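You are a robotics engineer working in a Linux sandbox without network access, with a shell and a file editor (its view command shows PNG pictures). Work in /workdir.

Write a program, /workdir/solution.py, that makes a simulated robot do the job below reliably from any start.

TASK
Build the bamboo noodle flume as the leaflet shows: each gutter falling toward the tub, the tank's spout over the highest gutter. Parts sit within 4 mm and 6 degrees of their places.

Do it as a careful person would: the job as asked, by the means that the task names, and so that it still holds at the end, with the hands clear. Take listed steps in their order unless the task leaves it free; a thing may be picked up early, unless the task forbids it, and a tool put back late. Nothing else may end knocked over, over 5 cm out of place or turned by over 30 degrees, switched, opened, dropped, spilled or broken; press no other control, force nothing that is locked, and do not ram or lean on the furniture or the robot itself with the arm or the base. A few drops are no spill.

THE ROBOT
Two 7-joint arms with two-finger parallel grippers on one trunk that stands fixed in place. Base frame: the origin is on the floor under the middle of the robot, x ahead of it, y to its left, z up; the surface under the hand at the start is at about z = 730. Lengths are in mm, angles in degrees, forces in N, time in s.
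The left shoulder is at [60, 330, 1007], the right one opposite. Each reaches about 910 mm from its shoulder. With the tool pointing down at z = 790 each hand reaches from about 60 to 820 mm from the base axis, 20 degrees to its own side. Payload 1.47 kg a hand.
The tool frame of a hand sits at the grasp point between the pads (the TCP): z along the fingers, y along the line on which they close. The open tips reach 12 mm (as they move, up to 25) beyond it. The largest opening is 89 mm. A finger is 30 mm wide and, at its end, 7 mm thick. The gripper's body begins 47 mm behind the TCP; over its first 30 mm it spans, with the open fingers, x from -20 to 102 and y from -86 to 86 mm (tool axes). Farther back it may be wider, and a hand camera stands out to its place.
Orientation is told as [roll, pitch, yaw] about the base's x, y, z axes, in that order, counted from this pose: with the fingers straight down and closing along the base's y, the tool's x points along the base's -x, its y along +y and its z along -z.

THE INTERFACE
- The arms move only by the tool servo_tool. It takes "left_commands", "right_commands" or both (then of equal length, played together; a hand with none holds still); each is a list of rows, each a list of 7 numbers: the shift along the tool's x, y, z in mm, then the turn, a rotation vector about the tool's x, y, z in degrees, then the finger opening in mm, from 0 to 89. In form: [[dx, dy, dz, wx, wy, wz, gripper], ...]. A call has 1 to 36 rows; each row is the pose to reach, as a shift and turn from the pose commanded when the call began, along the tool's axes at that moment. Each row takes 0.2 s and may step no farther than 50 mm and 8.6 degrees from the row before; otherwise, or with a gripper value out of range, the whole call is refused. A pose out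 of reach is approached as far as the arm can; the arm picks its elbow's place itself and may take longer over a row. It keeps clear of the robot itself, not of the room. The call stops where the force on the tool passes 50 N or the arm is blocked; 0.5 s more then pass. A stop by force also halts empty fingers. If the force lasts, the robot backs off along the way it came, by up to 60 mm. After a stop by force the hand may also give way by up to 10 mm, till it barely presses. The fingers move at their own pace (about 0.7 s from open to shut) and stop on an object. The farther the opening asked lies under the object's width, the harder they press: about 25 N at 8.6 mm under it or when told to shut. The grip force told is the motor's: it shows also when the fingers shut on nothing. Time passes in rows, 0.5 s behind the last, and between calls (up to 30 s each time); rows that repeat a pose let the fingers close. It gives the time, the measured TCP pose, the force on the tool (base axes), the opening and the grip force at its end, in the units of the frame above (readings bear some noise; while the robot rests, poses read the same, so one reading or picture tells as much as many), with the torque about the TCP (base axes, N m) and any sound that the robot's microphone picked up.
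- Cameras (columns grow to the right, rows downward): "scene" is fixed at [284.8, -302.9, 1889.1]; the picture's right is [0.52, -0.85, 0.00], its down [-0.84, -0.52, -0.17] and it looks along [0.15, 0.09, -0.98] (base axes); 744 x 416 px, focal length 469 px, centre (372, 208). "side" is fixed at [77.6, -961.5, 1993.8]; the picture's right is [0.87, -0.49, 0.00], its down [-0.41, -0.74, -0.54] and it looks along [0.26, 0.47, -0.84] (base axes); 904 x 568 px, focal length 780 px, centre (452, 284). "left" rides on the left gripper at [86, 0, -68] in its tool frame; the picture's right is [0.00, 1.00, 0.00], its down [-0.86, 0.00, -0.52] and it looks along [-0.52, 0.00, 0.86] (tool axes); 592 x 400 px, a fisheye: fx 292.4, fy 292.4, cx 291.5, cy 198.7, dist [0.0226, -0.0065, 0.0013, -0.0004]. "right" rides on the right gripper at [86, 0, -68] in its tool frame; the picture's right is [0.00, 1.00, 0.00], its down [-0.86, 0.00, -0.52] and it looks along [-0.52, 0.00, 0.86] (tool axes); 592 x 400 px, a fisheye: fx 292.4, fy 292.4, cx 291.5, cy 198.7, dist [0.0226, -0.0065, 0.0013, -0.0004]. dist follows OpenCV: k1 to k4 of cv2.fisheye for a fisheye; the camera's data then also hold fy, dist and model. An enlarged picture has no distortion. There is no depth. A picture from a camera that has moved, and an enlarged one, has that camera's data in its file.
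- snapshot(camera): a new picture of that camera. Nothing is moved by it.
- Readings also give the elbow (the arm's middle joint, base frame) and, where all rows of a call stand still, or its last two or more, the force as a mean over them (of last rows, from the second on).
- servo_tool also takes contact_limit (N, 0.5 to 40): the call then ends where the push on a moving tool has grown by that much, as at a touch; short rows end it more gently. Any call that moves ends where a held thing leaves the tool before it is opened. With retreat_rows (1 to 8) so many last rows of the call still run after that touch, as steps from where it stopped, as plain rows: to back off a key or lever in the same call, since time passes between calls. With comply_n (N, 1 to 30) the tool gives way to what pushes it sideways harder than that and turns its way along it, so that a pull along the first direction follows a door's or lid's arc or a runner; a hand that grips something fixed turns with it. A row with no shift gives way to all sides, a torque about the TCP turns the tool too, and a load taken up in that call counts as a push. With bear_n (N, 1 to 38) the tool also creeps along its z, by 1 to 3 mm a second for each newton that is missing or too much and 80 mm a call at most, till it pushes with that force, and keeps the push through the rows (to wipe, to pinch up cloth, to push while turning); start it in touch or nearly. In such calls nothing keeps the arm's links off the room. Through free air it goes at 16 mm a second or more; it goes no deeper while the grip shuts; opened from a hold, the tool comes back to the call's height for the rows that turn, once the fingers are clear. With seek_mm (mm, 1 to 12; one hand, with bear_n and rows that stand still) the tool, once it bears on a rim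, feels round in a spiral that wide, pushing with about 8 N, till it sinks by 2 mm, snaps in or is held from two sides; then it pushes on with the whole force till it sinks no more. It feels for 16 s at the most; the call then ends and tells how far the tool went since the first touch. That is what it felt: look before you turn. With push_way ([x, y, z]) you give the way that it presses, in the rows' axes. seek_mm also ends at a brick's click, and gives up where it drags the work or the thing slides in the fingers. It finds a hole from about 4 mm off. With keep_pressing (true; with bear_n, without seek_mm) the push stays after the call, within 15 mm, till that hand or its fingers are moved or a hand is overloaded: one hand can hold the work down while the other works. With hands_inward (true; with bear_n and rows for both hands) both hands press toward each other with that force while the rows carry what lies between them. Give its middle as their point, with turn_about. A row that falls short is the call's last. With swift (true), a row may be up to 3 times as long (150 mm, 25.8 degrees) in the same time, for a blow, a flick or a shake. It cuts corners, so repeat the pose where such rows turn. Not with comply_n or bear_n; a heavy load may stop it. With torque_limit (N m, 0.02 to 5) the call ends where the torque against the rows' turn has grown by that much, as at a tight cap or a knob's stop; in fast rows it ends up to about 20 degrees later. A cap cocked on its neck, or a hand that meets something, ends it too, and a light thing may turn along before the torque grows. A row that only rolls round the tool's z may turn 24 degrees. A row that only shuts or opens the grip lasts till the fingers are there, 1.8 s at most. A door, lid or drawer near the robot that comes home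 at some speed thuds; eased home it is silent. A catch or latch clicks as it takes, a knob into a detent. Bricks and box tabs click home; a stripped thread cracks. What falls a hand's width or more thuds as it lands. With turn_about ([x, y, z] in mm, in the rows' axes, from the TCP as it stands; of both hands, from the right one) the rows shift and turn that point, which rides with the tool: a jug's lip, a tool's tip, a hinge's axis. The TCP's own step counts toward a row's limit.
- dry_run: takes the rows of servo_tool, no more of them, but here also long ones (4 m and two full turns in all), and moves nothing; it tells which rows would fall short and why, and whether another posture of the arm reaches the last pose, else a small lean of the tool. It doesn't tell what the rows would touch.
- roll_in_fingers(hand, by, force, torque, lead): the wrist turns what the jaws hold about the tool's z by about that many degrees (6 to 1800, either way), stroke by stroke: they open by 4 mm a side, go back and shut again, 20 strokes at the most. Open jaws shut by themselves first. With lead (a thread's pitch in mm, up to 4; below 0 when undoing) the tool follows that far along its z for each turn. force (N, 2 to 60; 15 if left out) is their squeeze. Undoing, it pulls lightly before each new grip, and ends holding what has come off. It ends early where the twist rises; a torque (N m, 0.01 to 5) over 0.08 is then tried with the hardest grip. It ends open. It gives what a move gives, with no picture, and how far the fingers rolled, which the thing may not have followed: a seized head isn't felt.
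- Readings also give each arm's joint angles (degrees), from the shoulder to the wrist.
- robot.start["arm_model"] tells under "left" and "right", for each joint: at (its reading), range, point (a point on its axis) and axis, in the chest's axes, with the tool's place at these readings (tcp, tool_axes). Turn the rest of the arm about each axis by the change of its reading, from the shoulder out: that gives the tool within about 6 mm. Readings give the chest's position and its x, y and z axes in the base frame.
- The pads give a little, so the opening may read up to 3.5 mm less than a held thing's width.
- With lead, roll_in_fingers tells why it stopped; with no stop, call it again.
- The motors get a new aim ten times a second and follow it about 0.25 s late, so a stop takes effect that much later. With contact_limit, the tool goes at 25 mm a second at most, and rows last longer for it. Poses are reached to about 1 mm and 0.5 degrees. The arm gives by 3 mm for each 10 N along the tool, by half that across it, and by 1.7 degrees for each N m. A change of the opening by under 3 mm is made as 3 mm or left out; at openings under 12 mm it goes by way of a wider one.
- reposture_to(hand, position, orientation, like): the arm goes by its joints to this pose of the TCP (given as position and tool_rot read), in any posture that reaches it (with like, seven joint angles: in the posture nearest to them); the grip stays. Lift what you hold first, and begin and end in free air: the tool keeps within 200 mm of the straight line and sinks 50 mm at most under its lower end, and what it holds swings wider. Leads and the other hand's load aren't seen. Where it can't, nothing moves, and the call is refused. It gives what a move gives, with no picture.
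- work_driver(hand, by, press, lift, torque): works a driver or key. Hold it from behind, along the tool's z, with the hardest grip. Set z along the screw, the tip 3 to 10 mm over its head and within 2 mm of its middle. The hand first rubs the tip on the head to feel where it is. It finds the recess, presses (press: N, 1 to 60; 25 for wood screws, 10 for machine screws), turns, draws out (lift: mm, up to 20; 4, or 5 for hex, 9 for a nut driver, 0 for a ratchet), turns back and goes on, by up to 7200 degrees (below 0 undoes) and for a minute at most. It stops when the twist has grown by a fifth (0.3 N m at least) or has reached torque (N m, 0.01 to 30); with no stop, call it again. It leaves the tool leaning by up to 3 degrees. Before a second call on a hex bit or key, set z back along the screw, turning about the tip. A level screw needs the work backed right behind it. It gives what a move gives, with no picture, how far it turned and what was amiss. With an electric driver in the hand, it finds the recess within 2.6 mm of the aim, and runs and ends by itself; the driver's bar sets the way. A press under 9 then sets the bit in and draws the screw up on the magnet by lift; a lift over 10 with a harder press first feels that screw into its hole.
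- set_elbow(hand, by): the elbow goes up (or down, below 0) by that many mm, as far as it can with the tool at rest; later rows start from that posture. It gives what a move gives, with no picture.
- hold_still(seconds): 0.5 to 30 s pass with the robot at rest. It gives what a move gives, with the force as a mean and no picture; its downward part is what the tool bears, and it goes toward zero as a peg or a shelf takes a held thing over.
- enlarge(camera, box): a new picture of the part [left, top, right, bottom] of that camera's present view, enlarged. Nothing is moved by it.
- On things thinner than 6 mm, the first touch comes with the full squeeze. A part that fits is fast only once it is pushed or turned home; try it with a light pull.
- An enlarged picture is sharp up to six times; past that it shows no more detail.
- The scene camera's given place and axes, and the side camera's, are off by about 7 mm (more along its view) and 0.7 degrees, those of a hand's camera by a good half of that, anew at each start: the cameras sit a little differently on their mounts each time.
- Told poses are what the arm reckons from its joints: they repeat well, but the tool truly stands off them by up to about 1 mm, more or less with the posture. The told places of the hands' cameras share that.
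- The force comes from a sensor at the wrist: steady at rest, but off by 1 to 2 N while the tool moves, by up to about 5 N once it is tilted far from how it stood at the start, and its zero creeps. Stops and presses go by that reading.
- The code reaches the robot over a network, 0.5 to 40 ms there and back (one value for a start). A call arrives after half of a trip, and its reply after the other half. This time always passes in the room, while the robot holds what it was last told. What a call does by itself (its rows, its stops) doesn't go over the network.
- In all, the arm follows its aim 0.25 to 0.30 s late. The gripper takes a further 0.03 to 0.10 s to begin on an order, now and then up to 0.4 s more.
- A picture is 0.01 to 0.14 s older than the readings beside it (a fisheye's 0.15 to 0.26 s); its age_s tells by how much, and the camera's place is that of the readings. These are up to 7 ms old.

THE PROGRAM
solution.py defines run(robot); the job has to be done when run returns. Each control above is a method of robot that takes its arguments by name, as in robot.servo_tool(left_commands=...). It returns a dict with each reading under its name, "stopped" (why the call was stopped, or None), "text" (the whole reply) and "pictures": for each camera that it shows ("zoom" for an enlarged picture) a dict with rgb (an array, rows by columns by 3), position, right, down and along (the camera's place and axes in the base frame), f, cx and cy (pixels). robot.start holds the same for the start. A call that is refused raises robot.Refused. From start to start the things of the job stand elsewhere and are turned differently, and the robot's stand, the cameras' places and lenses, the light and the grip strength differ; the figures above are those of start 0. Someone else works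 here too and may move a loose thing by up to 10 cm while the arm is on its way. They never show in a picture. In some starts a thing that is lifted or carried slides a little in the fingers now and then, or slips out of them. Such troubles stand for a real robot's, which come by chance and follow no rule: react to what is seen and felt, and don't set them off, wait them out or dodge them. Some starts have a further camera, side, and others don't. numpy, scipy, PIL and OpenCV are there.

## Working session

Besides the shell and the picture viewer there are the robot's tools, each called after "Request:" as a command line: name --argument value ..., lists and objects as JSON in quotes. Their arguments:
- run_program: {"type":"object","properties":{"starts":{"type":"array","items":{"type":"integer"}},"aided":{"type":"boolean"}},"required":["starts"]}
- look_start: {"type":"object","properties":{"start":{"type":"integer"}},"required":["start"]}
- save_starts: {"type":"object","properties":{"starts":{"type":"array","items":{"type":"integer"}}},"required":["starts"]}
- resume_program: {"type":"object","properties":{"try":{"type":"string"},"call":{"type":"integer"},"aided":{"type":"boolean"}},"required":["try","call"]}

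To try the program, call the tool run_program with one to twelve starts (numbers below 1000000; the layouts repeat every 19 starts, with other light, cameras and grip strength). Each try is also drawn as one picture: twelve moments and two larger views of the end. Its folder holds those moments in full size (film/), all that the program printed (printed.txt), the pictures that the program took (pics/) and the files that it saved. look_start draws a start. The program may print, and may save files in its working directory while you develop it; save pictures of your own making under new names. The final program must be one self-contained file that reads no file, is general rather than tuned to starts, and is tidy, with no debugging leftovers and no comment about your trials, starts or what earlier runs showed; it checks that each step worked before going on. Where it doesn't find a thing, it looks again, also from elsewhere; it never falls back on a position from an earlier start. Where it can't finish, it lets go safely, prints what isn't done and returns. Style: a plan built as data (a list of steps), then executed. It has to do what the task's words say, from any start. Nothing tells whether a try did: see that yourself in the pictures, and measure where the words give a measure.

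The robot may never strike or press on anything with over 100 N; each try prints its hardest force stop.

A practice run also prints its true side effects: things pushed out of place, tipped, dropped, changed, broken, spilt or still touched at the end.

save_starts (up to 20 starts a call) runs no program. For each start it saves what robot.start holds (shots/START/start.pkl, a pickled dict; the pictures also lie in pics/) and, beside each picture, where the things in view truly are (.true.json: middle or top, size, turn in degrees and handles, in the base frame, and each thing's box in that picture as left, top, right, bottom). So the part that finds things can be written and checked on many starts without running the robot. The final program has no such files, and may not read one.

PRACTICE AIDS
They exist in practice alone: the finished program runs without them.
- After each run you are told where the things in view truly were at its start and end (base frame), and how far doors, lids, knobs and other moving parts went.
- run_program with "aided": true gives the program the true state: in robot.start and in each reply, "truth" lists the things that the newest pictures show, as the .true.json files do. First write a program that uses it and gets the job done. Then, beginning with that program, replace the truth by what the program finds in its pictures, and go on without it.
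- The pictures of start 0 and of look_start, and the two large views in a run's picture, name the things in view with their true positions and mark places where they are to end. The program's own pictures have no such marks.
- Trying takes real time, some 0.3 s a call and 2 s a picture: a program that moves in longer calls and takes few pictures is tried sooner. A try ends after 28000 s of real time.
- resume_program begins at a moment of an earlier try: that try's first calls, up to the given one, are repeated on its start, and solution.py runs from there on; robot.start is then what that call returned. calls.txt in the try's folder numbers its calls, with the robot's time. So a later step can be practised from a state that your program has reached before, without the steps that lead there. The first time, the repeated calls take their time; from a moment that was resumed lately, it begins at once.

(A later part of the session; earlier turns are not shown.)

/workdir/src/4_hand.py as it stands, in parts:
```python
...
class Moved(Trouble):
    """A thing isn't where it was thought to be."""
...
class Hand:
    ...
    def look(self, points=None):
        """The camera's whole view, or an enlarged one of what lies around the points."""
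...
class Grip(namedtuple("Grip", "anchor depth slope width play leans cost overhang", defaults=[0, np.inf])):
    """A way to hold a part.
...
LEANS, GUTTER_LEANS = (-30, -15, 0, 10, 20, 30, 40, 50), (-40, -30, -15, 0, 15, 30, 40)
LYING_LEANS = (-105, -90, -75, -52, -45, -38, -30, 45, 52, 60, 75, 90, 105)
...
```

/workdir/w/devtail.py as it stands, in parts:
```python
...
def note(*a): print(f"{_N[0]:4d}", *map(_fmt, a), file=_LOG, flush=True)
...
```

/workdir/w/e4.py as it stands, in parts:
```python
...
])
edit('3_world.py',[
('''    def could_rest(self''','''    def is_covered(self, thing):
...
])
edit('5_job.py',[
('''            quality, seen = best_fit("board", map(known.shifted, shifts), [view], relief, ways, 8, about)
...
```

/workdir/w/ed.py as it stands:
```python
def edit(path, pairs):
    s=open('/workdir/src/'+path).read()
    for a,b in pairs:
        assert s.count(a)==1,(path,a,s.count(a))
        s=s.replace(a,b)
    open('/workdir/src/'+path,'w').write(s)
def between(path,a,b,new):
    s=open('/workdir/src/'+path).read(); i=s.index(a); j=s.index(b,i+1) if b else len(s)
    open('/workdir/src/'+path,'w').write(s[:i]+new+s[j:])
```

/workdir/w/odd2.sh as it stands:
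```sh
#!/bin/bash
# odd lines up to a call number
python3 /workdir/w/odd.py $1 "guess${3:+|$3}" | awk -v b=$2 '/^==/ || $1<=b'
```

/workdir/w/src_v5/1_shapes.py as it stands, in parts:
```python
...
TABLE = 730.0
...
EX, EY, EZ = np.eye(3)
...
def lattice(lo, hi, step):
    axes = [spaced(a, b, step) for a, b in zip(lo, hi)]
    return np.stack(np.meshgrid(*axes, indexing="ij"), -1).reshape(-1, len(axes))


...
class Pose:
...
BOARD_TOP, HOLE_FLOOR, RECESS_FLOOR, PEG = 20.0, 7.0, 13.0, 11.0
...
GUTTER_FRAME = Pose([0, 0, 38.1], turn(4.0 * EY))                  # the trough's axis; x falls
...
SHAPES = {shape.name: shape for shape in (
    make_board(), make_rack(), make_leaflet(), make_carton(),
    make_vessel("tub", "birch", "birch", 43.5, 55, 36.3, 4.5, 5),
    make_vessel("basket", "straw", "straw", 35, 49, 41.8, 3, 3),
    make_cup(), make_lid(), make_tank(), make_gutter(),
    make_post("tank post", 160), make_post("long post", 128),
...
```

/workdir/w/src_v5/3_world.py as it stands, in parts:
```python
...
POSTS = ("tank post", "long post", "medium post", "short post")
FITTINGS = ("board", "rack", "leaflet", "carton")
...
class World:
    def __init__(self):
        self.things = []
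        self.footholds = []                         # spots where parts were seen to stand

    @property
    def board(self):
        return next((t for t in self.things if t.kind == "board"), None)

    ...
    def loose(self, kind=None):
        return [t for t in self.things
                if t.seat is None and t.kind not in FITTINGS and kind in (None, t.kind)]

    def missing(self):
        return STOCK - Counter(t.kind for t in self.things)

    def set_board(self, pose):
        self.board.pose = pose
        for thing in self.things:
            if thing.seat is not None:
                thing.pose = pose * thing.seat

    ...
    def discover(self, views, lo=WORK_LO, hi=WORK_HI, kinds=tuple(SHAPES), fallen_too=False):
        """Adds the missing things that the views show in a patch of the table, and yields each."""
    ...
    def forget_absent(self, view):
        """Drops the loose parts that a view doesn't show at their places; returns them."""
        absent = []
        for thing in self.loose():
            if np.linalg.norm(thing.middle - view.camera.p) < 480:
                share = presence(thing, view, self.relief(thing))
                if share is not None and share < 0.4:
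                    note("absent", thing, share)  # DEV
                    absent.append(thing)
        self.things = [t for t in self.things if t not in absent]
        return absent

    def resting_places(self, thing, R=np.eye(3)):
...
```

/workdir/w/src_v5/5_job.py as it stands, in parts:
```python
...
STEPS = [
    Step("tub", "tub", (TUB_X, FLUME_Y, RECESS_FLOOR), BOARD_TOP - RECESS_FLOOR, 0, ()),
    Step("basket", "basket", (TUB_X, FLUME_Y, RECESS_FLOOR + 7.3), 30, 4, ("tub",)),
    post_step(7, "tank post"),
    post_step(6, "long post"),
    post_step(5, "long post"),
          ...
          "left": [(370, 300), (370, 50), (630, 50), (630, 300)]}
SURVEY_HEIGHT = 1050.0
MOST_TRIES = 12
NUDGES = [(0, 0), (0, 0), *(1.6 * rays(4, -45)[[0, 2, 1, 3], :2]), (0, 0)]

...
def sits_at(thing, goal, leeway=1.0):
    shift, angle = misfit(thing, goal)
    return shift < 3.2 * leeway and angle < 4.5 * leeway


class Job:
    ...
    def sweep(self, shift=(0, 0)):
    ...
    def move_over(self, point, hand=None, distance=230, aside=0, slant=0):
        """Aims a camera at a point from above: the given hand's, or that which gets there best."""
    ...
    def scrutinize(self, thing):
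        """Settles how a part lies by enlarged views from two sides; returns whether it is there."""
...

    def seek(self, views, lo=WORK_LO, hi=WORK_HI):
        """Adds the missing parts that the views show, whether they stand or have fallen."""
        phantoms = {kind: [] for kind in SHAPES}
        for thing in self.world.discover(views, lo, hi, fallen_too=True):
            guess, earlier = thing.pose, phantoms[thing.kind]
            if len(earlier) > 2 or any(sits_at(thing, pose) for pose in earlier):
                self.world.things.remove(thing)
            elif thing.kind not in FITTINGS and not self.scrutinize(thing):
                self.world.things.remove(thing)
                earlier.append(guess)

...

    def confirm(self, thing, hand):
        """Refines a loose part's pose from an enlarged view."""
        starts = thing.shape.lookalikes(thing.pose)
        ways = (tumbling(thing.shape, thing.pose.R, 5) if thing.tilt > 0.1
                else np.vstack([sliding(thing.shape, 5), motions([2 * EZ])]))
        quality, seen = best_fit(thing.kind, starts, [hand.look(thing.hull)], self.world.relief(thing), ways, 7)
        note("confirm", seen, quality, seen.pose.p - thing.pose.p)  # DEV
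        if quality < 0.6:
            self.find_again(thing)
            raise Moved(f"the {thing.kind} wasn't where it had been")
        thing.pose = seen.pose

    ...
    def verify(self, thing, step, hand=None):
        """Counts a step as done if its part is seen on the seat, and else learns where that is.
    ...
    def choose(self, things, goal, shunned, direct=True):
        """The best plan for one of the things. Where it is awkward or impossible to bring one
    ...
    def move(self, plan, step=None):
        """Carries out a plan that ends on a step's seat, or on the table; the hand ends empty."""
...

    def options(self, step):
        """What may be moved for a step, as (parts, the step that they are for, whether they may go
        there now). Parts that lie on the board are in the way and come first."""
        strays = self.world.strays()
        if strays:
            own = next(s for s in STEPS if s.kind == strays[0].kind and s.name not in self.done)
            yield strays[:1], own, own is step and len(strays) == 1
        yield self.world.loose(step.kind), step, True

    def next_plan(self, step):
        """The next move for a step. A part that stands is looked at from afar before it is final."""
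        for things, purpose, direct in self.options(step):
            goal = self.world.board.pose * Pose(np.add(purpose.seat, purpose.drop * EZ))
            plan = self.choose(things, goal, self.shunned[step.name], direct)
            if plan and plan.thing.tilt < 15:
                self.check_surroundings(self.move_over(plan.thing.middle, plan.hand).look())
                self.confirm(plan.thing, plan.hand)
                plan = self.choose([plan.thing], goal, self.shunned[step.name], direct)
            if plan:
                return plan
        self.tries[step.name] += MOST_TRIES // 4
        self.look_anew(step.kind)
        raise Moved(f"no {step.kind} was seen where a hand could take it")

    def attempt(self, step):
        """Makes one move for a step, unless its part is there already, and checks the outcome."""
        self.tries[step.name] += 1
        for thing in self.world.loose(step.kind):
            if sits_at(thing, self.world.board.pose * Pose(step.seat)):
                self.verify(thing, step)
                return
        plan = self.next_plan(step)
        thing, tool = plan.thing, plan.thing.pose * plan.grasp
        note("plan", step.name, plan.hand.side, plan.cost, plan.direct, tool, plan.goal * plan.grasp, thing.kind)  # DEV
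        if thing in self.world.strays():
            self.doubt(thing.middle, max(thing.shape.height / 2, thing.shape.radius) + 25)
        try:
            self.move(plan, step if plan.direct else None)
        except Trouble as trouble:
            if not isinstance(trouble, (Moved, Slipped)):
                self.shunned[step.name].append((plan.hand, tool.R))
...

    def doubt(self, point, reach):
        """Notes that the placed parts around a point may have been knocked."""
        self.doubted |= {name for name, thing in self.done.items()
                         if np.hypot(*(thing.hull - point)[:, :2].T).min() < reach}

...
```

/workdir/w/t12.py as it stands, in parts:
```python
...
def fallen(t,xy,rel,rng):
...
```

```bash
cd /workdir/w; cat > e1.py <<'E'
from ed import *
edit('3_world.py',[
('''        self.footholds = []                         # spots where parts were seen to stand
''','''        self.footholds = []                         # spots where parts were seen to stand
        self.last_seen = {}                         # kind: where a part of it went missing
'''),
('''    def set_board(self, pose):''','''    def forget(self, thing):
        self.things.remove(thing)
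        self.last_seen[thing.kind] = thing.middle

    def set_board(self, pose):'''),
('''                    absent.append(thing)
        self.things = [t for t in self.things if t not in absent]
        return absent
''','''                    absent.append(thing)
                    self.forget(thing)
        return absent
'''),
])
between('5_job.py','    def seek(self','    def confirm(self','''    def seek(self, views, centre):
        """Adds the missing parts that the views show around a spot, standing or fallen."""
        phantoms = {kind: [] for kind in SHAPES}
        for thing in self.world.discover(views, centre - 230, centre + 230, fallen_too=True):
            guess, earlier = thing.pose, phantoms[thing.kind]
            if len(earlier) > 2 or any(sits_at(thing, pose) for pose in earlier):
                self.world.things.remove(thing)
            elif thing.kind not in FITTINGS and not self.scrutinize(thing):
                self.world.things.remove(thing)
                earlier.append(guess)

    def search(self, kind, sweep_shift=(0, 0)):
        """Looks for a missing part: where it was, from above and from the sides, then all over."""
        world, views = self.world, []
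        centre, wanted = world.last_seen.get(kind, world.board.pose.p)[:2], world.missing()[kind]
        for shift, aside in (((0, 0), 0), ((0, 90), -40), ((0, -90), 40), ((-80, 0), 0), ((80, 0), 0)):
            point = np.array([*(centre + shift), TABLE + 40])
            views.append(self.move_over(point, distance=300, aside=aside).look())
            world.forget_absent(views[-1])
            if len(views) in (3, 5):
                self.seek(views, centre)
                if world.missing()[kind] < wanted:
                    return
        views += self.sweep(sweep_shift)
        for patch in sorted(PATCHES, key=lambda patch: np.linalg.norm(patch - centre)):
            if world.missing()[kind] >= wanted:
                self.seek(views, patch)

    def check_surroundings(self, view):
        """Finds again the parts that someone has moved; the plan is then made anew."""
        absent = self.world.forget_absent(view)
        for thing in absent:
            if self.world.missing()[thing.kind]:
                self.search(thing.kind)
        if absent:
            raise Moved(f"the {absent[0].kind} wasn't where it had been")

    def find_again(self, thing):
        self.world.forget(thing)
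        self.search(thing.kind)

    def look_anew(self, kind):
        """Seeks the missing parts of a kind with fresh views, or else the loose ones."""
        if self.world.missing()[kind]:
            self.search(kind, (90, 120))
        else:
            for thing in self.world.loose(kind):
                self.find_again(thing)

''')
edit('5_job.py',[
('''SURVEY_HEIGHT = 1050.0
''','''SURVEY_HEIGHT = 1050.0
PATCHES = lattice([400, -780], [700, 400], 300)
'''),
])
between('5_job.py','    def options(self','    def doubt(self','''    def options(self, step):
        """What may be moved for a step, as (parts, the step that they are for, whether they may go
        there now). Parts that lie on the board are in the way and come first."""
        strays = self.world.strays()
        for stray in strays:
            own = next(s for s in STEPS if s.kind == stray.kind and s.name not in self.done)
            if self.tries[own.name] < MOST_TRIES:
                yield [stray], own, own is step and len(strays) == 1
        yield self.world.loose(step.kind), step, True

    def next_plan(self, step):
        """The next move for a step, and the step that the moved part is for. A part that stands is
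        looked at from afar before the plan is final."""
        for things, purpose, direct in self.options(step):
            goal = self.world.board.pose * Pose(np.add(purpose.seat, purpose.drop * EZ))
            plan = self.choose(things, goal, self.shunned[purpose.name], direct)
            self.tries[purpose.name] += plan is not None
            if plan and plan.thing.tilt < 15:
                self.check_surroundings(self.move_over(plan.thing.middle, plan.hand).look())
                self.confirm(plan.thing, plan.hand)
                plan = self.choose([plan.thing], goal, self.shunned[purpose.name], direct)
            if plan:
                return plan, purpose
        self.tries[step.name] += MOST_TRIES // 4
        self.look_anew(step.kind)
        raise Moved(f"no {step.kind} was seen where a hand could take it")

    def attempt(self, step):
        """Makes one move for a step, unless its part is there already, and checks the outcome."""
        for thing in self.world.loose(step.kind):
            if sits_at(thing, self.world.board.pose * Pose(step.seat)):
                self.tries[step.name] += 1
                self.verify(thing, step)
                return
        plan, purpose = self.next_plan(step)
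        thing, tool = plan.thing, plan.thing.pose * plan.grasp
        note("plan", step.name, plan.hand.side, plan.cost, plan.direct, tool, plan.goal * plan.grasp, thing.kind)  # DEV
        if thing in self.world.strays():
            self.doubt(thing.middle, max(thing.shape.height / 2, thing.shape.radius) + 25)
        try:
            self.move(plan, step if plan.direct else None)
        except Trouble as trouble:
            if not isinstance(trouble, (Moved, Slipped)):
                self.shunned[purpose.name].append((plan.hand, tool.R))
            raise
        if plan.direct:
            self.verify(thing, step, plan.hand)

''')
edit('5_job.py',[("MOST_TRIES = 12","MOST_TRIES = 16")])
E
python3 e1.py; cd ..; cat w/build.py; cat w/devtail.py; grep -n "search_near" src/*.py
```

```text
import glob,sys
src=''.join(open(f).read() for f in sorted(glob.glob('/workdir/src/[1-9]_*.py')))
if 'final' in sys.argv: src=''.join(l for l in src.splitlines(True) if not l.rstrip().endswith('# DEV'))
else: src+=open('/workdir/w/devtail.py').read()
if 'drop' in sys.argv: src+=f'DROP = {sys.argv[2]}\n'+open('/workdir/w/drop.py').read()
open('/workdir/solution.py','w').write(src); compile(src,'solution.py','exec'); print(len(src.splitlines()),'lines')


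import pickle as _pk, time as _tm, traceback as _tb
_LOG = open("log.txt", "w")
_N = [0]
def _fmt(x):
    if isinstance(x, Thing): return f"<{x.kind} {_fmt(x.pose.p)} y{bearing(x.pose.R[:,0]):.1f} t{angle_between(x.pose.R[:,2],EZ):.0f}>"
    if isinstance(x, Pose):
        a = Rotation.from_matrix(x.R @ FINGERS_DOWN).as_euler("ZXY", degrees=True)
        return f"({x.p[0]:.0f},{x.p[1]:.0f},{x.p[2]:.0f} h{a[0]:.0f} l{-a[2]:.0f} r{a[1]:.0f})"
    if isinstance(x, np.ndarray): return "[" + " ".join(f"{v:.1f}" for v in x) + "]"
    if isinstance(x, (float, np.floating)): return f"{x:.2f}"
    return str(x)
def note(*a): print(f"{_N[0]:4d}", *map(_fmt, a), file=_LOG, flush=True)
class _Rec:
    def __init__(s, r):
        s.r = r; s.start = r.start; s.Refused = r.Refused; s.f = open("rec.pkl", "wb"); s.save("start", {}, r.start)
    def save(s, name, kw, reply):
        slim = dict(reply)
        if slim.get("pictures"): slim["pictures"] = {k: {a: b for a, b in p.items() if a != "rgb"} for k, p in slim["pictures"].items()}
        _pk.dump((name, kw, slim), s.f); s.f.flush()
    def __getattr__(s, name):
        def call(**kw):
            _N[0] += 1
            try: reply = getattr(s.r, name)(**kw)
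            except s.Refused as e:
                note("REFUSED", name, e); s.save(name, kw, {"refused": str(e)}); raise
            s.save(name, kw, reply)
            extra = [l for l in reply["text"].split("\n") if not l.startswith(("left_", "right_", "chest", "clock", "left joints", "right joints", "stops so far"))]
            if name != "snapshot" and extra and (name != "hold_still" or len(extra) > 1): note("  robot:", " | ".join(extra)[:230])
            return reply
        return call
_run = run
def run(robot):
    t = _tm.time(); c = _tm.process_time()
    try: _run(_Rec(robot))
    except Exception:
        note(_tb.format_exc()); print(_tb.format_exc()[-400:])
    note("real", _tm.time() - t, "cpu", _tm.process_time() - c)
```

```bash
cd /workdir/w; cat > e1.py <<'E'
from ed import *
between('4_hand.py','ACROSS_LEANS =','    "gutter": [Grip(GUTTER_FRAME.p','''

def post_grips(length):
    """A post is held at its shoulder. One that lies may also be taken across, anywhere along it."""
    across = [Grip((0, 0, z), 32, 0, 28, 7, (-105, -90, -75, 75, 90, 105),
                   cost + abs(z - 10 - length / 2) / 30, overhang)
              for z in np.arange(25, length - 10, 24) for cost, overhang in ((1, 10.5), (5, 4.5))]
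    return [Grip((0, 0, length - PEG), 32, 0, 28, 8, LEANS),
            Grip((0, 0, length - PEG), 32, 0, 28, 7, LYING_LEANS, 3, 10.5), *across]


GRIPS = {
    **{kind: post_grips(SHAPES[kind].height) for kind in POSTS},
''')
E
python3 e1.py; cat drop.py; cd ..; python3 w/build.py; python3 w/names.py;  export OMP_NUM_THREADS=1; (timeout 550 python3 w/t12.py 0 "post 3,post 1" 12 > w/o1.txt 2>&1 &  timeout 550 python3 w/t12.py 1 "post 3" 12 > w/o2.txt 2>&1; wait); cat w/o1.txt w/o2.txt
```

```text
_rng = np.random.default_rng(_tm.time_ns() % 2**32)
_dropped = Counter()
_travel = Hand.travel
def _dropping(self, goal, relief, floor=None, careful=False):
    kind = self.load.kind if self.load else None
    if kind and _dropped[kind] < STOCK[kind] and self.load.tilt < 5 and not getattr(self, "just", 0) and _rng.random() < DROP.get(kind, DROP[None]):
        _dropped[kind] += 1; self.just = 1
        track = self.route(goal, relief, TABLE + 70) + [goal]
        poses = [p for a, b in zip((self.tool, *track), track) for p in self.between(a, b, 30, 7.5)]
        k = int(_rng.integers(2, len(poses) + 1)); poses += [poses[-1]] * 3
        if k > 12: self.send(poses[:k - 12]); poses = poses[k - 12:]; k = 12
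        rows, undo = [], self.tool.inverse()
        for i, pose in enumerate(poses[:k + 2]):
            m = undo * pose
            rows.append([*map(float, m.p), *map(float, Rotation.from_matrix(m.R).as_rotvec(degrees=True)), self.opening if i < k - 1 else self.grip.width + 8])
        self.read(self.robot.servo_tool(**{f"{self.side}_commands": rows})); self.opening = self.grip.width + 8
        note("DROP", kind, self.load)
        raise Slipped(f"the {kind} was dropped on purpose")
    if kind: self.just = 0
    return _travel(self, goal, relief, floor, careful)
Hand.travel = _dropping
2005 lines
undefined []
unused []
long [(611, 112), (1515, 111), (1620, 112), (1973, 135), (1983, 116), (1986, 136), (1995, 164), (1996, 131)]
0 post 3 L29 D19 D8 L32 D11 D13 L33 D19 L29 L33 L30 D10 110
0 post 1 L31 L35 !![14, 97, 14]/-7/90 !![105, 6, 34]/-115/90 L31 D10 L31 L46 R16 L31 R23 D20 179
1 post 3 D10 D7 L40 L30 L26 L24 D11 L30 D17 D14 D11 D10 95
```

```bash
cd /workdir; python3 w/build.py drop "{None:0.15,'tank post':0.6,'long post':0.5,'medium post':0.4,'short post':0.4}"
```

```text
2029 lines
```

Request:
run_program --starts '[52,57,58,59,60,61]' --aided true

```text
start 52: the program ran to its end; ended at 1265 s after 892 calls; force stops 0; side effects: none; picture: runs/017_start52/film.png
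truly, at the start (base frame, mm): flume board middle [588.0, -94.0, 740.0], turned -90.0 degrees; tank post middle [447.0, 102.0, 817.0], turned -87.0 degrees; long post middle [462.0, -178.0, 801.0], turned -87.0 degrees; long post middle [453.0, -10.0, 801.0], turned -87.0 degrees; medium post middle [443.0, -604.0, 778.0], turned 49.0 degrees; medium post middle [710.0, 76.0, 778.0], turned 144.0 degrees; short post middle [450.0, 46.0, 769.0], turned -87.0 degrees; short post middle [459.0, -122.0, 769.0], turned -87.0 degrees; bamboo gutter middle [367.0, 152.0, 752.0], turned -89.0 degrees; bamboo gutter middle [363.0, -75.0, 752.0], turned -100.0 degrees; bamboo gutter middle [354.0, -342.0, 752.0], turned -89.0 degrees; bamboo tank middle [525.0, 338.0, 770.0], turned 90.0 degrees; tank lid middle [544.0, 436.0, 743.0], turned 113.0 degrees; noodle tub middle [818.0, -524.0, 749.0], turned 60.0 degrees; straining basket middle [623.0, -527.0, 752.0], turned 176.0 degrees; dipping cup middle [448.0, 211.0, 758.0], turned -93.0 degrees
truly, at the end (base frame, mm): flume board middle [588.0, -94.0, 740.0], turned -90.0 degrees; tank post middle [613.0, 182.0, 817.0], turned -69.0 degrees; long post middle [611.0, 28.0, 801.0], turned -65.0 degrees; long post middle [612.0, 108.0, 801.0], turned -117.0 degrees; medium post middle [611.0, -33.0, 785.0], turned -137.0 degrees; medium post middle [611.0, -113.0, 785.0], turned 114.0 degrees; short post middle [610.0, -173.0, 769.0], turned -105.0 degrees; short post middle [610.0, -253.0, 769.0], turned -21.0 degrees; bamboo gutter middle [610.0, -212.0, 812.0], turned -91.0 degrees; bamboo gutter middle [612.0, 68.0, 876.0], turned -90.0 degrees; bamboo gutter middle [611.0, -72.0, 844.0], turned -91.0 degrees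; bamboo tank middle [614.0, 167.0, 926.0], turned -90.0 degrees; tank lid middle [613.0, 181.0, 972.0], turned 82.0 degrees; noodle tub middle [608.0, -334.0, 762.0], turned 97.0 degrees; straining basket middle [609.0, -335.0, 772.0], turned -168.0 degrees; dipping cup middle [545.0, -2.0, 771.0], turned -147.0 degrees
tub: the tub was dropped on purpose
post 5: the long post slipped out of the fingers
middle gutter: the gutter wasn't where it had been
lid: the lid was dropped on purpose
The flume is built.

start 57: the program ran to its end; ended at 1891 s after 1380 calls; force stops 0; side effects: none; picture: runs/017_start57/film.png
truly, at the start (base frame, mm): flume board middle [537.0, -250.0, 740.0], turned -90.0 degrees; tank post middle [411.0, -68.0, 817.0], turned -90.0 degrees; long post middle [410.0, -348.0, 801.0], turned -90.0 degrees; long post middle [411.0, -180.0, 801.0], turned -90.0 degrees; medium post middle [416.0, -567.0, 778.0], turned 160.0 degrees; medium post middle [675.0, -156.0, 778.0], turned -139.0 degrees; short post middle [411.0, -124.0, 769.0], turned -90.0 degrees; short post middle [410.0, -292.0, 769.0], turned -90.0 degrees; bamboo gutter middle [327.0, -41.0, 752.0], turned -85.0 degrees; bamboo gutter middle [306.0, -246.0, 752.0], turned -94.0 degrees; bamboo gutter middle [321.0, -500.0, 752.0], turned 89.0 degrees; bamboo tank middle [612.0, 177.0, 770.0], turned 35.0 degrees; tank lid middle [433.0, 150.0, 743.0], turned -123.0 degrees; noodle tub middle [717.0, -570.0, 749.0], turned -180.0 degrees; straining basket middle [572.0, -668.0, 752.0], turned 74.0 degrees; dipping cup middle [322.0, 128.0, 758.0], turned -92.0 degrees
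truly, at the end (base frame, mm): flume board middle [537.0, -250.0, 740.0], turned -90.0 degrees; tank post middle [560.0, 25.0, 817.0], turned -12.0 degrees; long post middle [561.0, -129.0, 801.0], turned -72.0 degrees; long post middle [560.0, -49.0, 801.0], turned -97.0 degrees; medium post middle [561.0, -269.0, 785.0], turned -157.0 degrees; medium post middle [561.0, -189.0, 785.0], turned -85.0 degrees; short post middle [561.0, -329.0, 769.0], turned -132.0 degrees; short post middle [559.0, -410.0, 769.0], turned 168.0 degrees; bamboo gutter middle [560.0, -369.0, 812.0], turned -90.0 degrees; bamboo gutter middle [561.0, -89.0, 876.0], turned -90.0 degrees; bamboo gutter middle [560.0, -228.0, 844.0], turned -90.0 degrees; bamboo tank middle [560.0, 10.0, 926.0], turned -90.0 degrees; tank lid middle [561.0, 26.0, 972.0], turned -141.0 degrees; noodle tub middle [561.0, -491.0, 762.0], turned 162.0 degrees; straining basket middle [560.0, -491.0, 772.0], turned 91.0 degrees; dipping cup middle [493.0, -159.0, 771.0], turned -144.0 degrees
post 7: the tank post was dropped on purpose
post 6: the gutter wasn't where it had been
lowest gutter: the gutter was dropped on purpose
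middle gutter: the gutter was dropped on purpose
middle gutter: the gutter isn't in its place
middle gutter: the gutter isn't in its place
middle gutter: the gutter isn't in its place
tank: the tank was dropped on purpose
post 7: the tank post isn't in its place
The flume is built.

start 58: the program ran to its end; ended at 1824 s after 1171 calls; force stops 0; side effects: none; picture: runs/017_start58/film.png
truly, at the start (base frame, mm): flume board middle [637.0, -200.0, 740.0], turned -90.0 degrees; tank post middle [503.0, -52.0, 817.0], turned -89.0 degrees; long post middle [510.0, -332.0, 801.0], turned -89.0 degrees; long post middle [506.0, -164.0, 801.0], turned -89.0 degrees; medium post middle [754.0, -211.0, 778.0], turned -160.0 degrees; medium post middle [507.0, -220.0, 785.0], turned -89.0 degrees; short post middle [504.0, -108.0, 769.0], turned -89.0 degrees; short post middle [508.0, -276.0, 769.0], turned -89.0 degrees; bamboo gutter middle [424.0, -19.0, 752.0], turned -78.0 degrees; bamboo gutter middle [407.0, -207.0, 752.0], turned -70.0 degrees; bamboo gutter middle [400.0, -410.0, 752.0], turned -96.0 degrees; bamboo tank middle [721.0, 193.0, 770.0], turned -90.0 degrees; tank lid middle [592.0, 242.0, 743.0], turned -116.0 degrees; noodle tub middle [688.0, -651.0, 749.0], turned 92.0 degrees; straining basket middle [566.0, -622.0, 752.0], turned -88.0 degrees; dipping cup middle [452.0, 154.0, 758.0], turned 23.0 degrees
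truly, at the end (base frame, mm): flume board middle [637.0, -200.0, 740.0], turned -90.0 degrees; tank post middle [660.0, 75.0, 817.0], turned 106.0 degrees; long post middle [660.0, 0.0, 801.0], turned -150.0 degrees; long post middle [660.0, -79.0, 801.0], turned 61.0 degrees; medium post middle [659.0, -139.0, 785.0], turned -51.0 degrees; medium post middle [660.0, -218.0, 785.0], turned 164.0 degrees; short post middle [660.0, -359.0, 769.0], turned 46.0 degrees; short post middle [660.0, -279.0, 769.0], turned 37.0 degrees; bamboo gutter middle [660.0, -178.0, 844.0], turned -90.0 degrees; bamboo gutter middle [660.0, -319.0, 812.0], turned -90.0 degrees; bamboo gutter middle [661.0, -38.0, 876.0], turned -90.0 degrees; bamboo tank middle [660.0, 60.0, 926.0], turned -90.0 degrees; tank lid middle [661.0, 75.0, 972.0], turned -75.0 degrees; noodle tub middle [661.0, -440.0, 762.0], turned 111.0 degrees; straining basket middle [661.0, -438.0, 772.0], turned -70.0 degrees; dipping cup middle [592.0, -108.0, 771.0], turned -49.0 degrees
post 7: the tank post was dropped on purpose
post 6: the long post was dropped on purpose
post 5: the long post wasn't where it had been
post 5: the long post wasn't where it had been
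post 4: the medium post was dropped on purpose
post 3: the medium post wasn't where it had been
post 2: the short post was dropped on purpose
first cup: the cup was dropped on purpose
The flume is built.

start 59: the program ran to its end; ended at 1410 s after 986 calls; force stops 0; side effects: none; picture: runs/017_start59/film.png
truly, at the start (base frame, mm): flume board middle [637.0, -200.0, 740.0], turned -90.0 degrees; tank post middle [500.0, -32.0, 817.0], turned -90.0 degrees; long post middle [500.0, -312.0, 801.0], turned -90.0 degrees; long post middle [500.0, -144.0, 801.0], turned -90.0 degrees; medium post middle [420.0, -524.0, 778.0], turned 34.0 degrees; medium post middle [371.0, -194.0, 778.0], turned -83.0 degrees; short post middle [368.0, -116.0, 762.0], turned 40.0 degrees; short post middle [366.0, -272.0, 762.0], turned -119.0 degrees; bamboo gutter middle [416.0, 25.0, 752.0], turned 80.0 degrees; bamboo gutter middle [435.0, -197.0, 752.0], turned -89.0 degrees; bamboo gutter middle [425.0, -397.0, 752.0], turned -90.0 degrees; bamboo tank middle [858.0, 161.0, 770.0], turned -70.0 degrees; tank lid middle [496.0, 292.0, 743.0], turned -137.0 degrees; noodle tub middle [787.0, -648.0, 749.0], turned 52.0 degrees; straining basket middle [512.0, -586.0, 752.0], turned 83.0 degrees; dipping cup middle [559.0, 151.0, 758.0], turned -97.0 degrees
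truly, at the end (base frame, mm): flume board middle [637.0, -200.0, 740.0], turned -90.0 degrees; tank post middle [660.0, 76.0, 817.0], turned -81.0 degrees; long post middle [660.0, 2.0, 801.0], turned -36.0 degrees; long post middle [660.0, -79.0, 801.0], turned -178.0 degrees; medium post middle [660.0, -219.0, 785.0], turned 61.0 degrees; medium post middle [659.0, -139.0, 785.0], turned 27.0 degrees; short post middle [660.0, -360.0, 769.0], turned -49.0 degrees; short post middle [660.0, -279.0, 769.0], turned 151.0 degrees; bamboo gutter middle [660.0, -319.0, 812.0], turned -90.0 degrees; bamboo gutter middle [660.0, -37.0, 876.0], turned -90.0 degrees; bamboo gutter middle [659.0, -179.0, 844.0], turned -90.0 degrees; bamboo tank middle [660.0, 60.0, 926.0], turned -90.0 degrees; tank lid middle [661.0, 75.0, 972.0], turned 133.0 degrees; noodle tub middle [659.0, -440.0, 762.0], turned 22.0 degrees; straining basket middle [661.0, -439.0, 772.0], turned 99.0 degrees; dipping cup middle [593.0, -109.0, 771.0], turned -153.0 degrees
tub: the tub was dropped on purpose
post 7: the tank post was dropped on purpose
post 6: the long post was dropped on purpose
post 4: the medium post was dropped on purpose
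post 4: the medium post was dropped on purpose
post 3: the medium post wasn't where it had been
second cup: the cup wasn't where it had been
The flume is built.

start 60: the program ran to its end; ended at 1536 s after 1112 calls; force stops 0; side effects: none; picture: runs/017_start60/film.png
truly, at the start (base frame, mm): flume board middle [538.0, -315.0, 740.0], turned -90.0 degrees; tank post middle [409.0, -127.0, 817.0], turned -91.0 degrees; long post middle [405.0, -407.0, 801.0], turned -91.0 degrees; long post middle [408.0, -239.0, 801.0], turned -91.0 degrees; medium post middle [404.0, -463.0, 785.0], turned -91.0 degrees; medium post middle [320.0, 20.0, 778.0], turned 157.0 degrees; short post middle [313.0, 113.0, 762.0], turned -2.0 degrees; short post middle [658.0, -196.0, 762.0], turned -174.0 degrees; bamboo gutter middle [325.0, -101.0, 752.0], turned -89.0 degrees; bamboo gutter middle [310.0, -303.0, 752.0], turned -103.0 degrees; bamboo gutter middle [295.0, -509.0, 752.0], turned -93.0 degrees; bamboo tank middle [585.0, 118.0, 770.0], turned -55.0 degrees; tank lid middle [407.0, 79.0, 743.0], turned -173.0 degrees; noodle tub middle [714.0, -713.0, 749.0], turned 119.0 degrees; straining basket middle [434.0, -795.0, 752.0], turned -64.0 degrees; dipping cup middle [400.0, -49.0, 758.0], turned 91.0 degrees
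truly, at the end (base frame, mm): flume board middle [538.0, -315.0, 740.0], turned -90.0 degrees; tank post middle [562.0, -41.0, 817.0], turned -98.0 degrees; long post middle [562.0, -195.0, 801.0], turned -35.0 degrees; long post middle [562.0, -114.0, 801.0], turned -88.0 degrees; medium post middle [562.0, -334.0, 785.0], turned -61.0 degrees; medium post middle [562.0, -254.0, 785.0], turned 114.0 degrees; short post middle [561.0, -474.0, 769.0], turned 154.0 degrees; short post middle [561.0, -395.0, 769.0], turned 60.0 degrees; bamboo gutter middle [562.0, -294.0, 844.0], turned -90.0 degrees; bamboo gutter middle [562.0, -154.0, 876.0], turned -90.0 degrees; bamboo gutter middle [562.0, -434.0, 812.0], turned -90.0 degrees; bamboo tank middle [563.0, -55.0, 926.0], turned -90.0 degrees; tank lid middle [563.0, -40.0, 972.0], turned 169.0 degrees; noodle tub middle [560.0, -555.0, 762.0], turned 172.0 degrees; straining basket middle [562.0, -554.0, 772.0], turned -32.0 degrees; dipping cup middle [496.0, -225.0, 771.0], turned 57.0 degrees
basket: the basket was dropped on purpose
post 6: the long post was dropped on purpose
post 5: the long post was dropped on purpose
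post 2: the short post was dropped on purpose
post 1: the short post was dropped on purpose
lowest gutter: the gutter was dropped on purpose
The flume is built.

start 61: the program ran to its end; ended at 1874 s after 1078 calls; force stops 0; side effects: none; picture: runs/017_start61/film.png
truly, at the start (base frame, mm): flume board middle [687.0, -150.0, 740.0], turned -90.0 degrees; tank post middle [550.0, 18.0, 817.0], turned -90.0 degrees; long post middle [550.0, -262.0, 801.0], turned -90.0 degrees; long post middle [550.0, -94.0, 801.0], turned -90.0 degrees; medium post middle [544.0, -382.0, 778.0], turned -127.0 degrees; medium post middle [472.0, -482.0, 778.0], turned 77.0 degrees; short post middle [550.0, -38.0, 769.0], turned -90.0 degrees; short post middle [798.0, -96.0, 762.0], turned 179.0 degrees; bamboo gutter middle [461.0, 89.0, 752.0], turned 94.0 degrees; bamboo gutter middle [468.0, -111.0, 752.0], turned -77.0 degrees; bamboo gutter middle [474.0, -326.0, 752.0], turned -93.0 degrees; bamboo tank middle [628.0, 223.0, 770.0], turned 75.0 degrees; tank lid middle [528.0, 268.0, 743.0], turned 80.0 degrees; noodle tub middle [817.0, -555.0, 749.0], turned 79.0 degrees; straining basket middle [619.0, -626.0, 752.0], turned 1.0 degrees; dipping cup middle [558.0, 109.0, 758.0], turned -97.0 degrees
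truly, at the end (base frame, mm): flume board middle [687.0, -150.0, 740.0], turned -90.0 degrees; tank post middle [709.0, 125.0, 817.0], turned -72.0 degrees; long post middle [711.0, 51.0, 801.0], turned -17.0 degrees; long post middle [609.0, -606.0, 744.0], turned -39.0 degrees; medium post middle [710.0, -90.0, 785.0], turned -104.0 degrees; medium post middle [590.0, -164.0, 744.0], turned -180.0 degrees; short post middle [710.0, -229.0, 769.0], turned -120.0 degrees; short post middle [784.0, -228.0, 744.0], turned 174.0 degrees; bamboo gutter middle [461.0, 89.0, 752.0], turned 94.0 degrees; bamboo gutter middle [468.0, -111.0, 752.0], turned -77.0 degrees; bamboo gutter middle [474.0, -326.0, 752.0], turned -93.0 degrees; bamboo tank middle [628.0, 223.0, 770.0], turned 75.0 degrees; tank lid middle [528.0, 268.0, 743.0], turned 80.0 degrees; noodle tub middle [710.0, -391.0, 762.0], turned 134.0 degrees; straining basket middle [710.0, -389.0, 772.0], turned 32.0 degrees; dipping cup middle [643.0, -199.0, 771.0], turned -114.0 degrees
post 6: the long post was dropped on purpose
post 6: the long post was dropped on purpose
post 6: the right arm can't reach its goal
post 5: the right arm can't reach its goal
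post 5: the right arm can't reach its goal
post 5: the right arm can't reach its goal
post 5: the right arm can't reach its goal
post 5: the right arm can't reach its goal
post 5: the right arm can't reach its goal
post 5: the right arm can't reach its goal
post 5: the right arm can't reach its goal
post 5: the right arm can't reach its goal
post 5: the right arm can't reach its goal
post 5: the right arm can't reach its goal
post 5: the right arm can't reach its goal
post 5: the right arm can't reach its goal
post 5: the right arm can't reach its goal
post 5: the right arm can't reach its goal
post 5: the right arm can't reach its goal
post 4: the right arm can't reach its goal
post 4: the right arm can't reach its goal
post 4: the right arm can't reach its goal
basket: the right arm can't reach its goal
post 4: the right arm can't reach its goal
post 4: the right arm can't reach its goal
Parking: the right arm can't reach its goal
post 4: the medium post was dropped on purpose
post 3: no medium post was seen where a hand could take it
post 3: no medium post was seen where a hand could take it
post 3: no medium post was seen where a hand could take it
post 3: no medium post was seen where a hand could take it
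post 1: the short post was dropped on purpose
post 1: no short post was seen where a hand could take it
post 1: no short post was seen where a hand could take it
post 1: no short post was seen where a hand could take it
post 1: no short post was seen where a hand could take it
Not done: post 5, post 3, post 1, lowest gutter, middle gutter, highest gutter, tank, lid
```

```bash
cd /workdir; w/odd2.sh 017_start61 560 | cut -c1-200 | head -48
```

```text
== 017_start61
 161 board 1.00 [0.5 -3.2 0.5]
 195 DROP long post <long post [710.0 49.7 782.1] y-30.2 t0>
 195 SLIP <long post [710.0 49.7 782.1] y-30.2 t0> (709,47,895 h42 l20 r0)
 207 found <long post [696.5 48.4 762.5] y140.3 t90>
 217 scrutiny <long post [696.1 48.3 762.7] y139.7 t90> 1.00
 217 TROUBLE post 6 the long post was dropped on purpose
 227 plan post 6 right 35.81 False (707,54,785 h51 l15 r12) (639,-559,767 h-129 l15 r0) long post
 288 DROP long post <long post [700.9 28.3 799.4] y-17.1 t0>
 288 SLIP <long post [700.9 28.3 799.4] y-17.1 t0> (700,27,913 h43 l20 r-0)
 299 found <long post [670.3 -27.1 750.0] y0.0 t0>
 307   robot: right hand out of reach, approached as far as the arm can: row 1
 307 elbow right 129.13 128.44 [-12.0 57.0 28.0 56.0 -152.0 -59.0 93.0] [-12.0 57.0 28.0 56.0 -151.0 -59.0 92.0] [-0.2 -0.1 0.0]
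 310 scrutiny <long post [670.1 -26.6 750.0] y0.0 t0> 0.96
 310 scrutiny <long post [670.1 -26.6 750.1] y0.0 t0> 0.96
 310 TROUBLE post 6 the long post was dropped on purpose
 312   robot: right hand out of reach, approached as far as the arm can: row 1
 312 elbow right 128.27 126.70 [-10.0 57.0 25.0 55.0 -148.0 -60.0 91.0] [-8.0 56.0 18.0 56.0 -142.0 -61.0 88.0] [-0.1 -0.4 -1.1]
 324   robot: right hand out of reach, approached as far as the arm can: row 1
 324 elbow right 168.26 167.32 [-140.0 -72.0 89.0 32.0 -92.0 -87.0 161.0] [-140.0 -72.0 89.0 32.0 -92.0 -87.0 161.0] [0.2 0.2 0.4]
 328   robot: right hand out of reach, approached as far as the arm can: row 1
 328 elbow right 167.36 167.36 [-140.0 -72.0 89.0 32.0 -92.0 -87.0 161.0] [-140.0 -72.0 89.0 32.0 -92.0 -87.0 161.0] [0.0 0.0 0.0]
 329   robot: right hand out of reach, approached as far as the arm can: row 1 (row 1: the arm is stretched; short by 17.0 mm and 1.0 degrees)
 329 TROUBLE post 6 the right arm can't reach its goal
 330   robot: right hand out of reach, approached as far as the arm can: row 1
 330 elbow right 167.36 167.36 [-140.0 -72.0 89.0 32.0 -92.0 -87.0 161.0] [-140.0 -72.0 89.0 32.0 -92.0 -87.0 161.0] [0.0 0.0 0.0]
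 366 plan post 5 right 7.51 True (574,-638,759 h51 l60 r0) (709,-45,850 h-90 l-30 r-0) long post
 371   robot: right hand out of reach, approached as far as the arm can: row 14 (row 14: joint 1 at its end (1 is at the shoulder); short by 6.0 mm and 2.0 degrees)
 371 TROUBLE post 5 the right arm can't reach its goal
 372   robot: right hand out of reach, approached as far as the arm can: row 1
 372 elbow right 87.40 83.29 [-176.0 -44.0 90.0 122.0 -98.0 -76.0 69.0] [-176.0 -43.0 91.0 122.0 -98.0 -75.0 69.0] [0.0 0.1 -0.2]
 373 plan post 5 right 8.86 True (575,-637,763 h-129 l-38 r-0) (709,-48,849 h90 l52 r0) long post
 374   robot: right hand out of reach, approached as far as the arm can: row 7 (row 7: joint 1 at its end (1 is at the shoulder); short by 3.0 mm and 1.0 degrees)
 374 TROUBLE post 5 the right arm can't reach its goal
 375   robot: right hand out of reach, approached as far as the arm can: row 1
 375 elbow right 102.31 101.70 [-175.0 -48.0 90.0 107.0 -130.0 -78.0 155.0] [-175.0 -48.0 90.0 107.0 -130.0 -78.0 155.0] [0.3 0.3 0.0]
 376 plan post 5 right 10.84 True (575,-637,763 h51 l38 r0) (709,-48,849 h-90 l-52 r-0) long post
 377   robot: right hand out of reach, approached as far as the arm can: row 13 (row 13: joint 1 at its end (1 is at the shoulder); short by 4.0 mm and 2.0 degrees)
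 377 TROUBLE post 5 the right arm can't reach its goal
 378   robot: right hand out of reach, approached as far as the arm can: row 1
 378 elbow right 123.89 105.58 [-175.0 -54.0 87.0 112.0 -102.0 -83.0 78.0] [-175.0 -49.0 91.0 112.0 -105.0 -78.0 79.0] [0.5 0.3 -0.5]
 379 plan post 5 right 13.51 True (574,-638,759 h51 l60 r0) (709,-45,850 h-90 l-30 r-0) long post
 380   robot: right hand out of reach, approached as far as the arm can: row 14 (row 14: joint 1 at its end (1 is at the shoulder); short by 5.0 mm and 2.0 degrees)
 380 TROUBLE post 5 the right arm can't reach its goal
 381   robot: right hand out of reach, approached as far as the arm can: row 1
 381 elbow right 102.63 83.21 [-176.0 -48.0 89.0 122.0 -95.0 -80.0 68.0] [-176.0 -43.0 91.0 122.0 -98.0 -75.0 69.0] [0.4 0.6 0.2]
 382 plan post 5 right 14.86 True (575,-637,763 h-129 l-38 r-0) (709,-48,849 h90 l52 r0) long post
 383   robot: right hand out of reach, approached as far as the arm can: row 7 (row 7: joint 1 at its end (1 is at the shoulder); short by 3.0 mm and 2.0 degrees)
```

```bash
cd /workdir; w/odd2.sh 017_start57 2000 | cut -c1-170 | head -75
```

```text
== 017_start57
 160 DROP tank post <tank post [543.4 14.6 800.5] y16.3 t0>
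 160 SLIP <tank post [543.4 14.6 800.5] y16.3 t0> (544,15,941 h-32 l-0 r-0)
 171 found <tank post [464.6 -45.2 766.3] y-104.0 t99>
 178 scrutiny <tank post [464.6 -45.2 766.2] y-104.3 t99> 0.99
 178 TROUBLE post 7 the tank post was dropped on purpose
 178 plan post 7 right 28.37 False (392,3,768 h-33 l24 r-24) (685,-451,769 h-76 l24 r-12) tank post
 205 lowered tank post -4.09 [-0.4 0.3] (0, 0)
 207 load tank post 0.98 foot [0.8 -0.8 -6.1] rot [-2.1 -5.3 0.0] 27.60
 209 plan post 7 right 8.97 True (665,-397,761 h-74 l54 r0) (570,11,882 h-54 l-45 r0) tank post
 213   robot: right hand out of reach, approached as far as the arm can: row 1
 213 elbow right 107.48 62.62 [-158.0 62.0 135.0 126.0 -48.0 96.0 44.0] [-172.0 51.0 138.0 127.0 -38.0 86.0 35.0] [0.2 0.0 -0.1]
 213 UNFOLD right [-172.0 51.0 138.0 127.0 -38.0 86.0 35.0]
 223 confirm <tank post [705.8 -536.9 744.6] y-163.8 t90> 0.95 [0.4 -0.5 -21.5]
 250   robot: right hand out of reach, approached as far as the arm can: row 1
 250 UNFOLD right [-174.0 49.0 138.0 127.0 -36.0 85.0 33.0]
 256 absent <gutter [327.0 -41.5 730.0] y-84.6 t0> 0.16
 265 found <gutter [289.8 -9.7 730.0] y-76.4 t0>
 272 scrutiny <gutter [289.7 -9.8 730.3] y-76.4 t0> 0.99
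 272 TROUBLE post 6 the gutter wasn't where it had been
 510 DROP gutter <gutter [341.9 -79.0 800.1] y-79.2 t1>
 510 SLIP <gutter [341.9 -79.0 800.1] y-79.2 t1> (342,-80,834 h101 l-0 r-0)
 522 found <gutter [312.2 -37.1 730.0] y-76.6 t0>
 529 scrutiny <gutter [312.7 -37.1 730.9] y-76.7 t1> 0.99
 529 TROUBLE lowest gutter the gutter was dropped on purpose
 585 DROP gutter <gutter [560.4 -230.5 866.5] y-89.9 t0>
 585 SLIP <gutter [560.4 -230.5 866.5] y-89.9 t0> (561,-231,900 h90 l-0 r3)
 596 found <gutter [560.7 -223.8 822.0] y90.1 t8>
 602 scrutiny <gutter [561.9 -223.9 823.3] y90.1 t8> 0.95
 602 scrutiny <gutter [561.9 -223.9 823.3] y90.1 t8> 0.94
 602 TROUBLE middle gutter the gutter was dropped on purpose
 606 verify lowest gutter 0.99 [1.8 -1.7 -2.9] [-2.0 0.2 -0.5]
 644 lowered gutter 3.73 [-0.0 0.5] (0, 0)
 645 pressed gutter -0.37 [0.7 1.3] (0, 0)
 647 load gutter 1.00 foot [-8.1 -0.1 4.4] rot [-0.2 -11.9 0.0] 43.20
 657 lowered gutter 16.72 [0.6 0.3] (0, 0)
 666 lowered gutter 17.87 [2.1 -0.2] [1.6 0.0]
 674 lowered gutter 17.52 [-1.2 0.1] [-1.6 0.0]
 683 pressed gutter -1.48 [0.6 1.4] [0.0 1.6]
 685 load gutter 0.98 foot [-7.2 -0.8 4.1] rot [-0.8 -10.8 -0.6] 43.20
 690 verify middle gutter 0.97 [-0.1 6.4 16.5] [19.9 -5.3 -0.8]
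 696 verify middle gutter 0.86 [-2.1 -4.5 -6.9] [-7.2 -8.0 0.1]
 700 verify middle gutter 0.98 [2.7 0.6 0.2] [0.1 -8.1 0.1]
 704 verify middle gutter 1.00 [2.3 0.2 0.3] [-0.0 -7.9 0.1]
 710 scrutiny <gutter [561.3 -235.2 822.9] y-90.0 t8> 0.99
 710 TROUBLE middle gutter the gutter isn't in its place
 714 verify lowest gutter 0.99 [2.1 -1.8 -3.1] [-2.1 0.1 -0.3]
 745 lowered gutter 16.89 [0.1 0.2] (0, 0)
 756 lowered gutter 17.20 [0.9 0.4] (0, 0)
 764 lowered gutter 17.29 [2.3 0.0] [1.6 0.0]
 772 lowered gutter 17.03 [-1.6 0.1] [-1.6 0.0]
 783 lowered gutter 12.76 [1.2 1.4] [0.0 1.6]
 785 load gutter 1.00 foot [-3.7 0.4 1.2] rot [0.5 -5.7 0.0] 43.20
 795 lowered gutter 5.53 [1.2 -2.3] [-0.0 -1.6]
 796 pressed gutter -0.68 [1.2 -1.5] [-0.0 -1.6]
 798 load gutter 0.99 foot [-4.6 0.0 2.3] rot [-0.0 -7.0 -0.0] 43.20
 803 verify middle gutter 0.79 [-0.5 3.3 4.6] [7.6 -2.9 -1.3]
 809 verify middle gutter 0.86 [-2.6 -4.2 -7.2] [-7.8 -8.0 -0.2]
 813 verify middle gutter 0.98 [2.3 1.1 0.4] [0.1 -8.1 -0.2]
 817 verify middle gutter 1.00 [2.0 0.6 0.4] [-0.0 -8.0 -0.2]
 823 scrutiny <gutter [561.7 -235.0 822.9] y-90.3 t8> 0.99
 823 TROUBLE middle gutter the gutter isn't in its place
 827 verify lowest gutter 0.99 [2.2 -2.1 -3.2] [-2.5 0.2 -0.3]
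 860 lowered gutter 17.82 [0.9 -0.0] (0, 0)
 871 lowered gutter 16.93 [0.6 -0.4] (0, 0)
 879 lowered gutter 16.64 [2.0 0.2] [1.6 0.0]
 888 lowered gutter 17.33 [-1.1 0.1] [-1.6 0.0]
 898 lowered gutter 16.82 [0.7 1.6] [0.0 1.6]
 906 lowered gutter 2.37 [0.7 -1.4] [-0.0 -1.6]
 907 pressed gutter -0.73 [0.2 -1.6] [-0.0 -1.6]
 909 load gutter 1.00 foot [-4.7 -0.1 1.8] rot [-0.2 -7.1 -0.0] 43.20
 914 verify middle gutter 0.83 [-1.8 2.3 4.1] [7.1 -3.6 -0.8]
 920 verify middle gutter 0.91 [0.3 -3.9 -5.5] [-5.6 -8.0 0.0]
 924 verify middle gutter 0.98 [2.8 0.2 0.3] [0.0 -8.1 0.0]
 928 verify middle gutter 1.00 [2.5 -0.2 0.2] [-0.1 -7.9 0.1]
```

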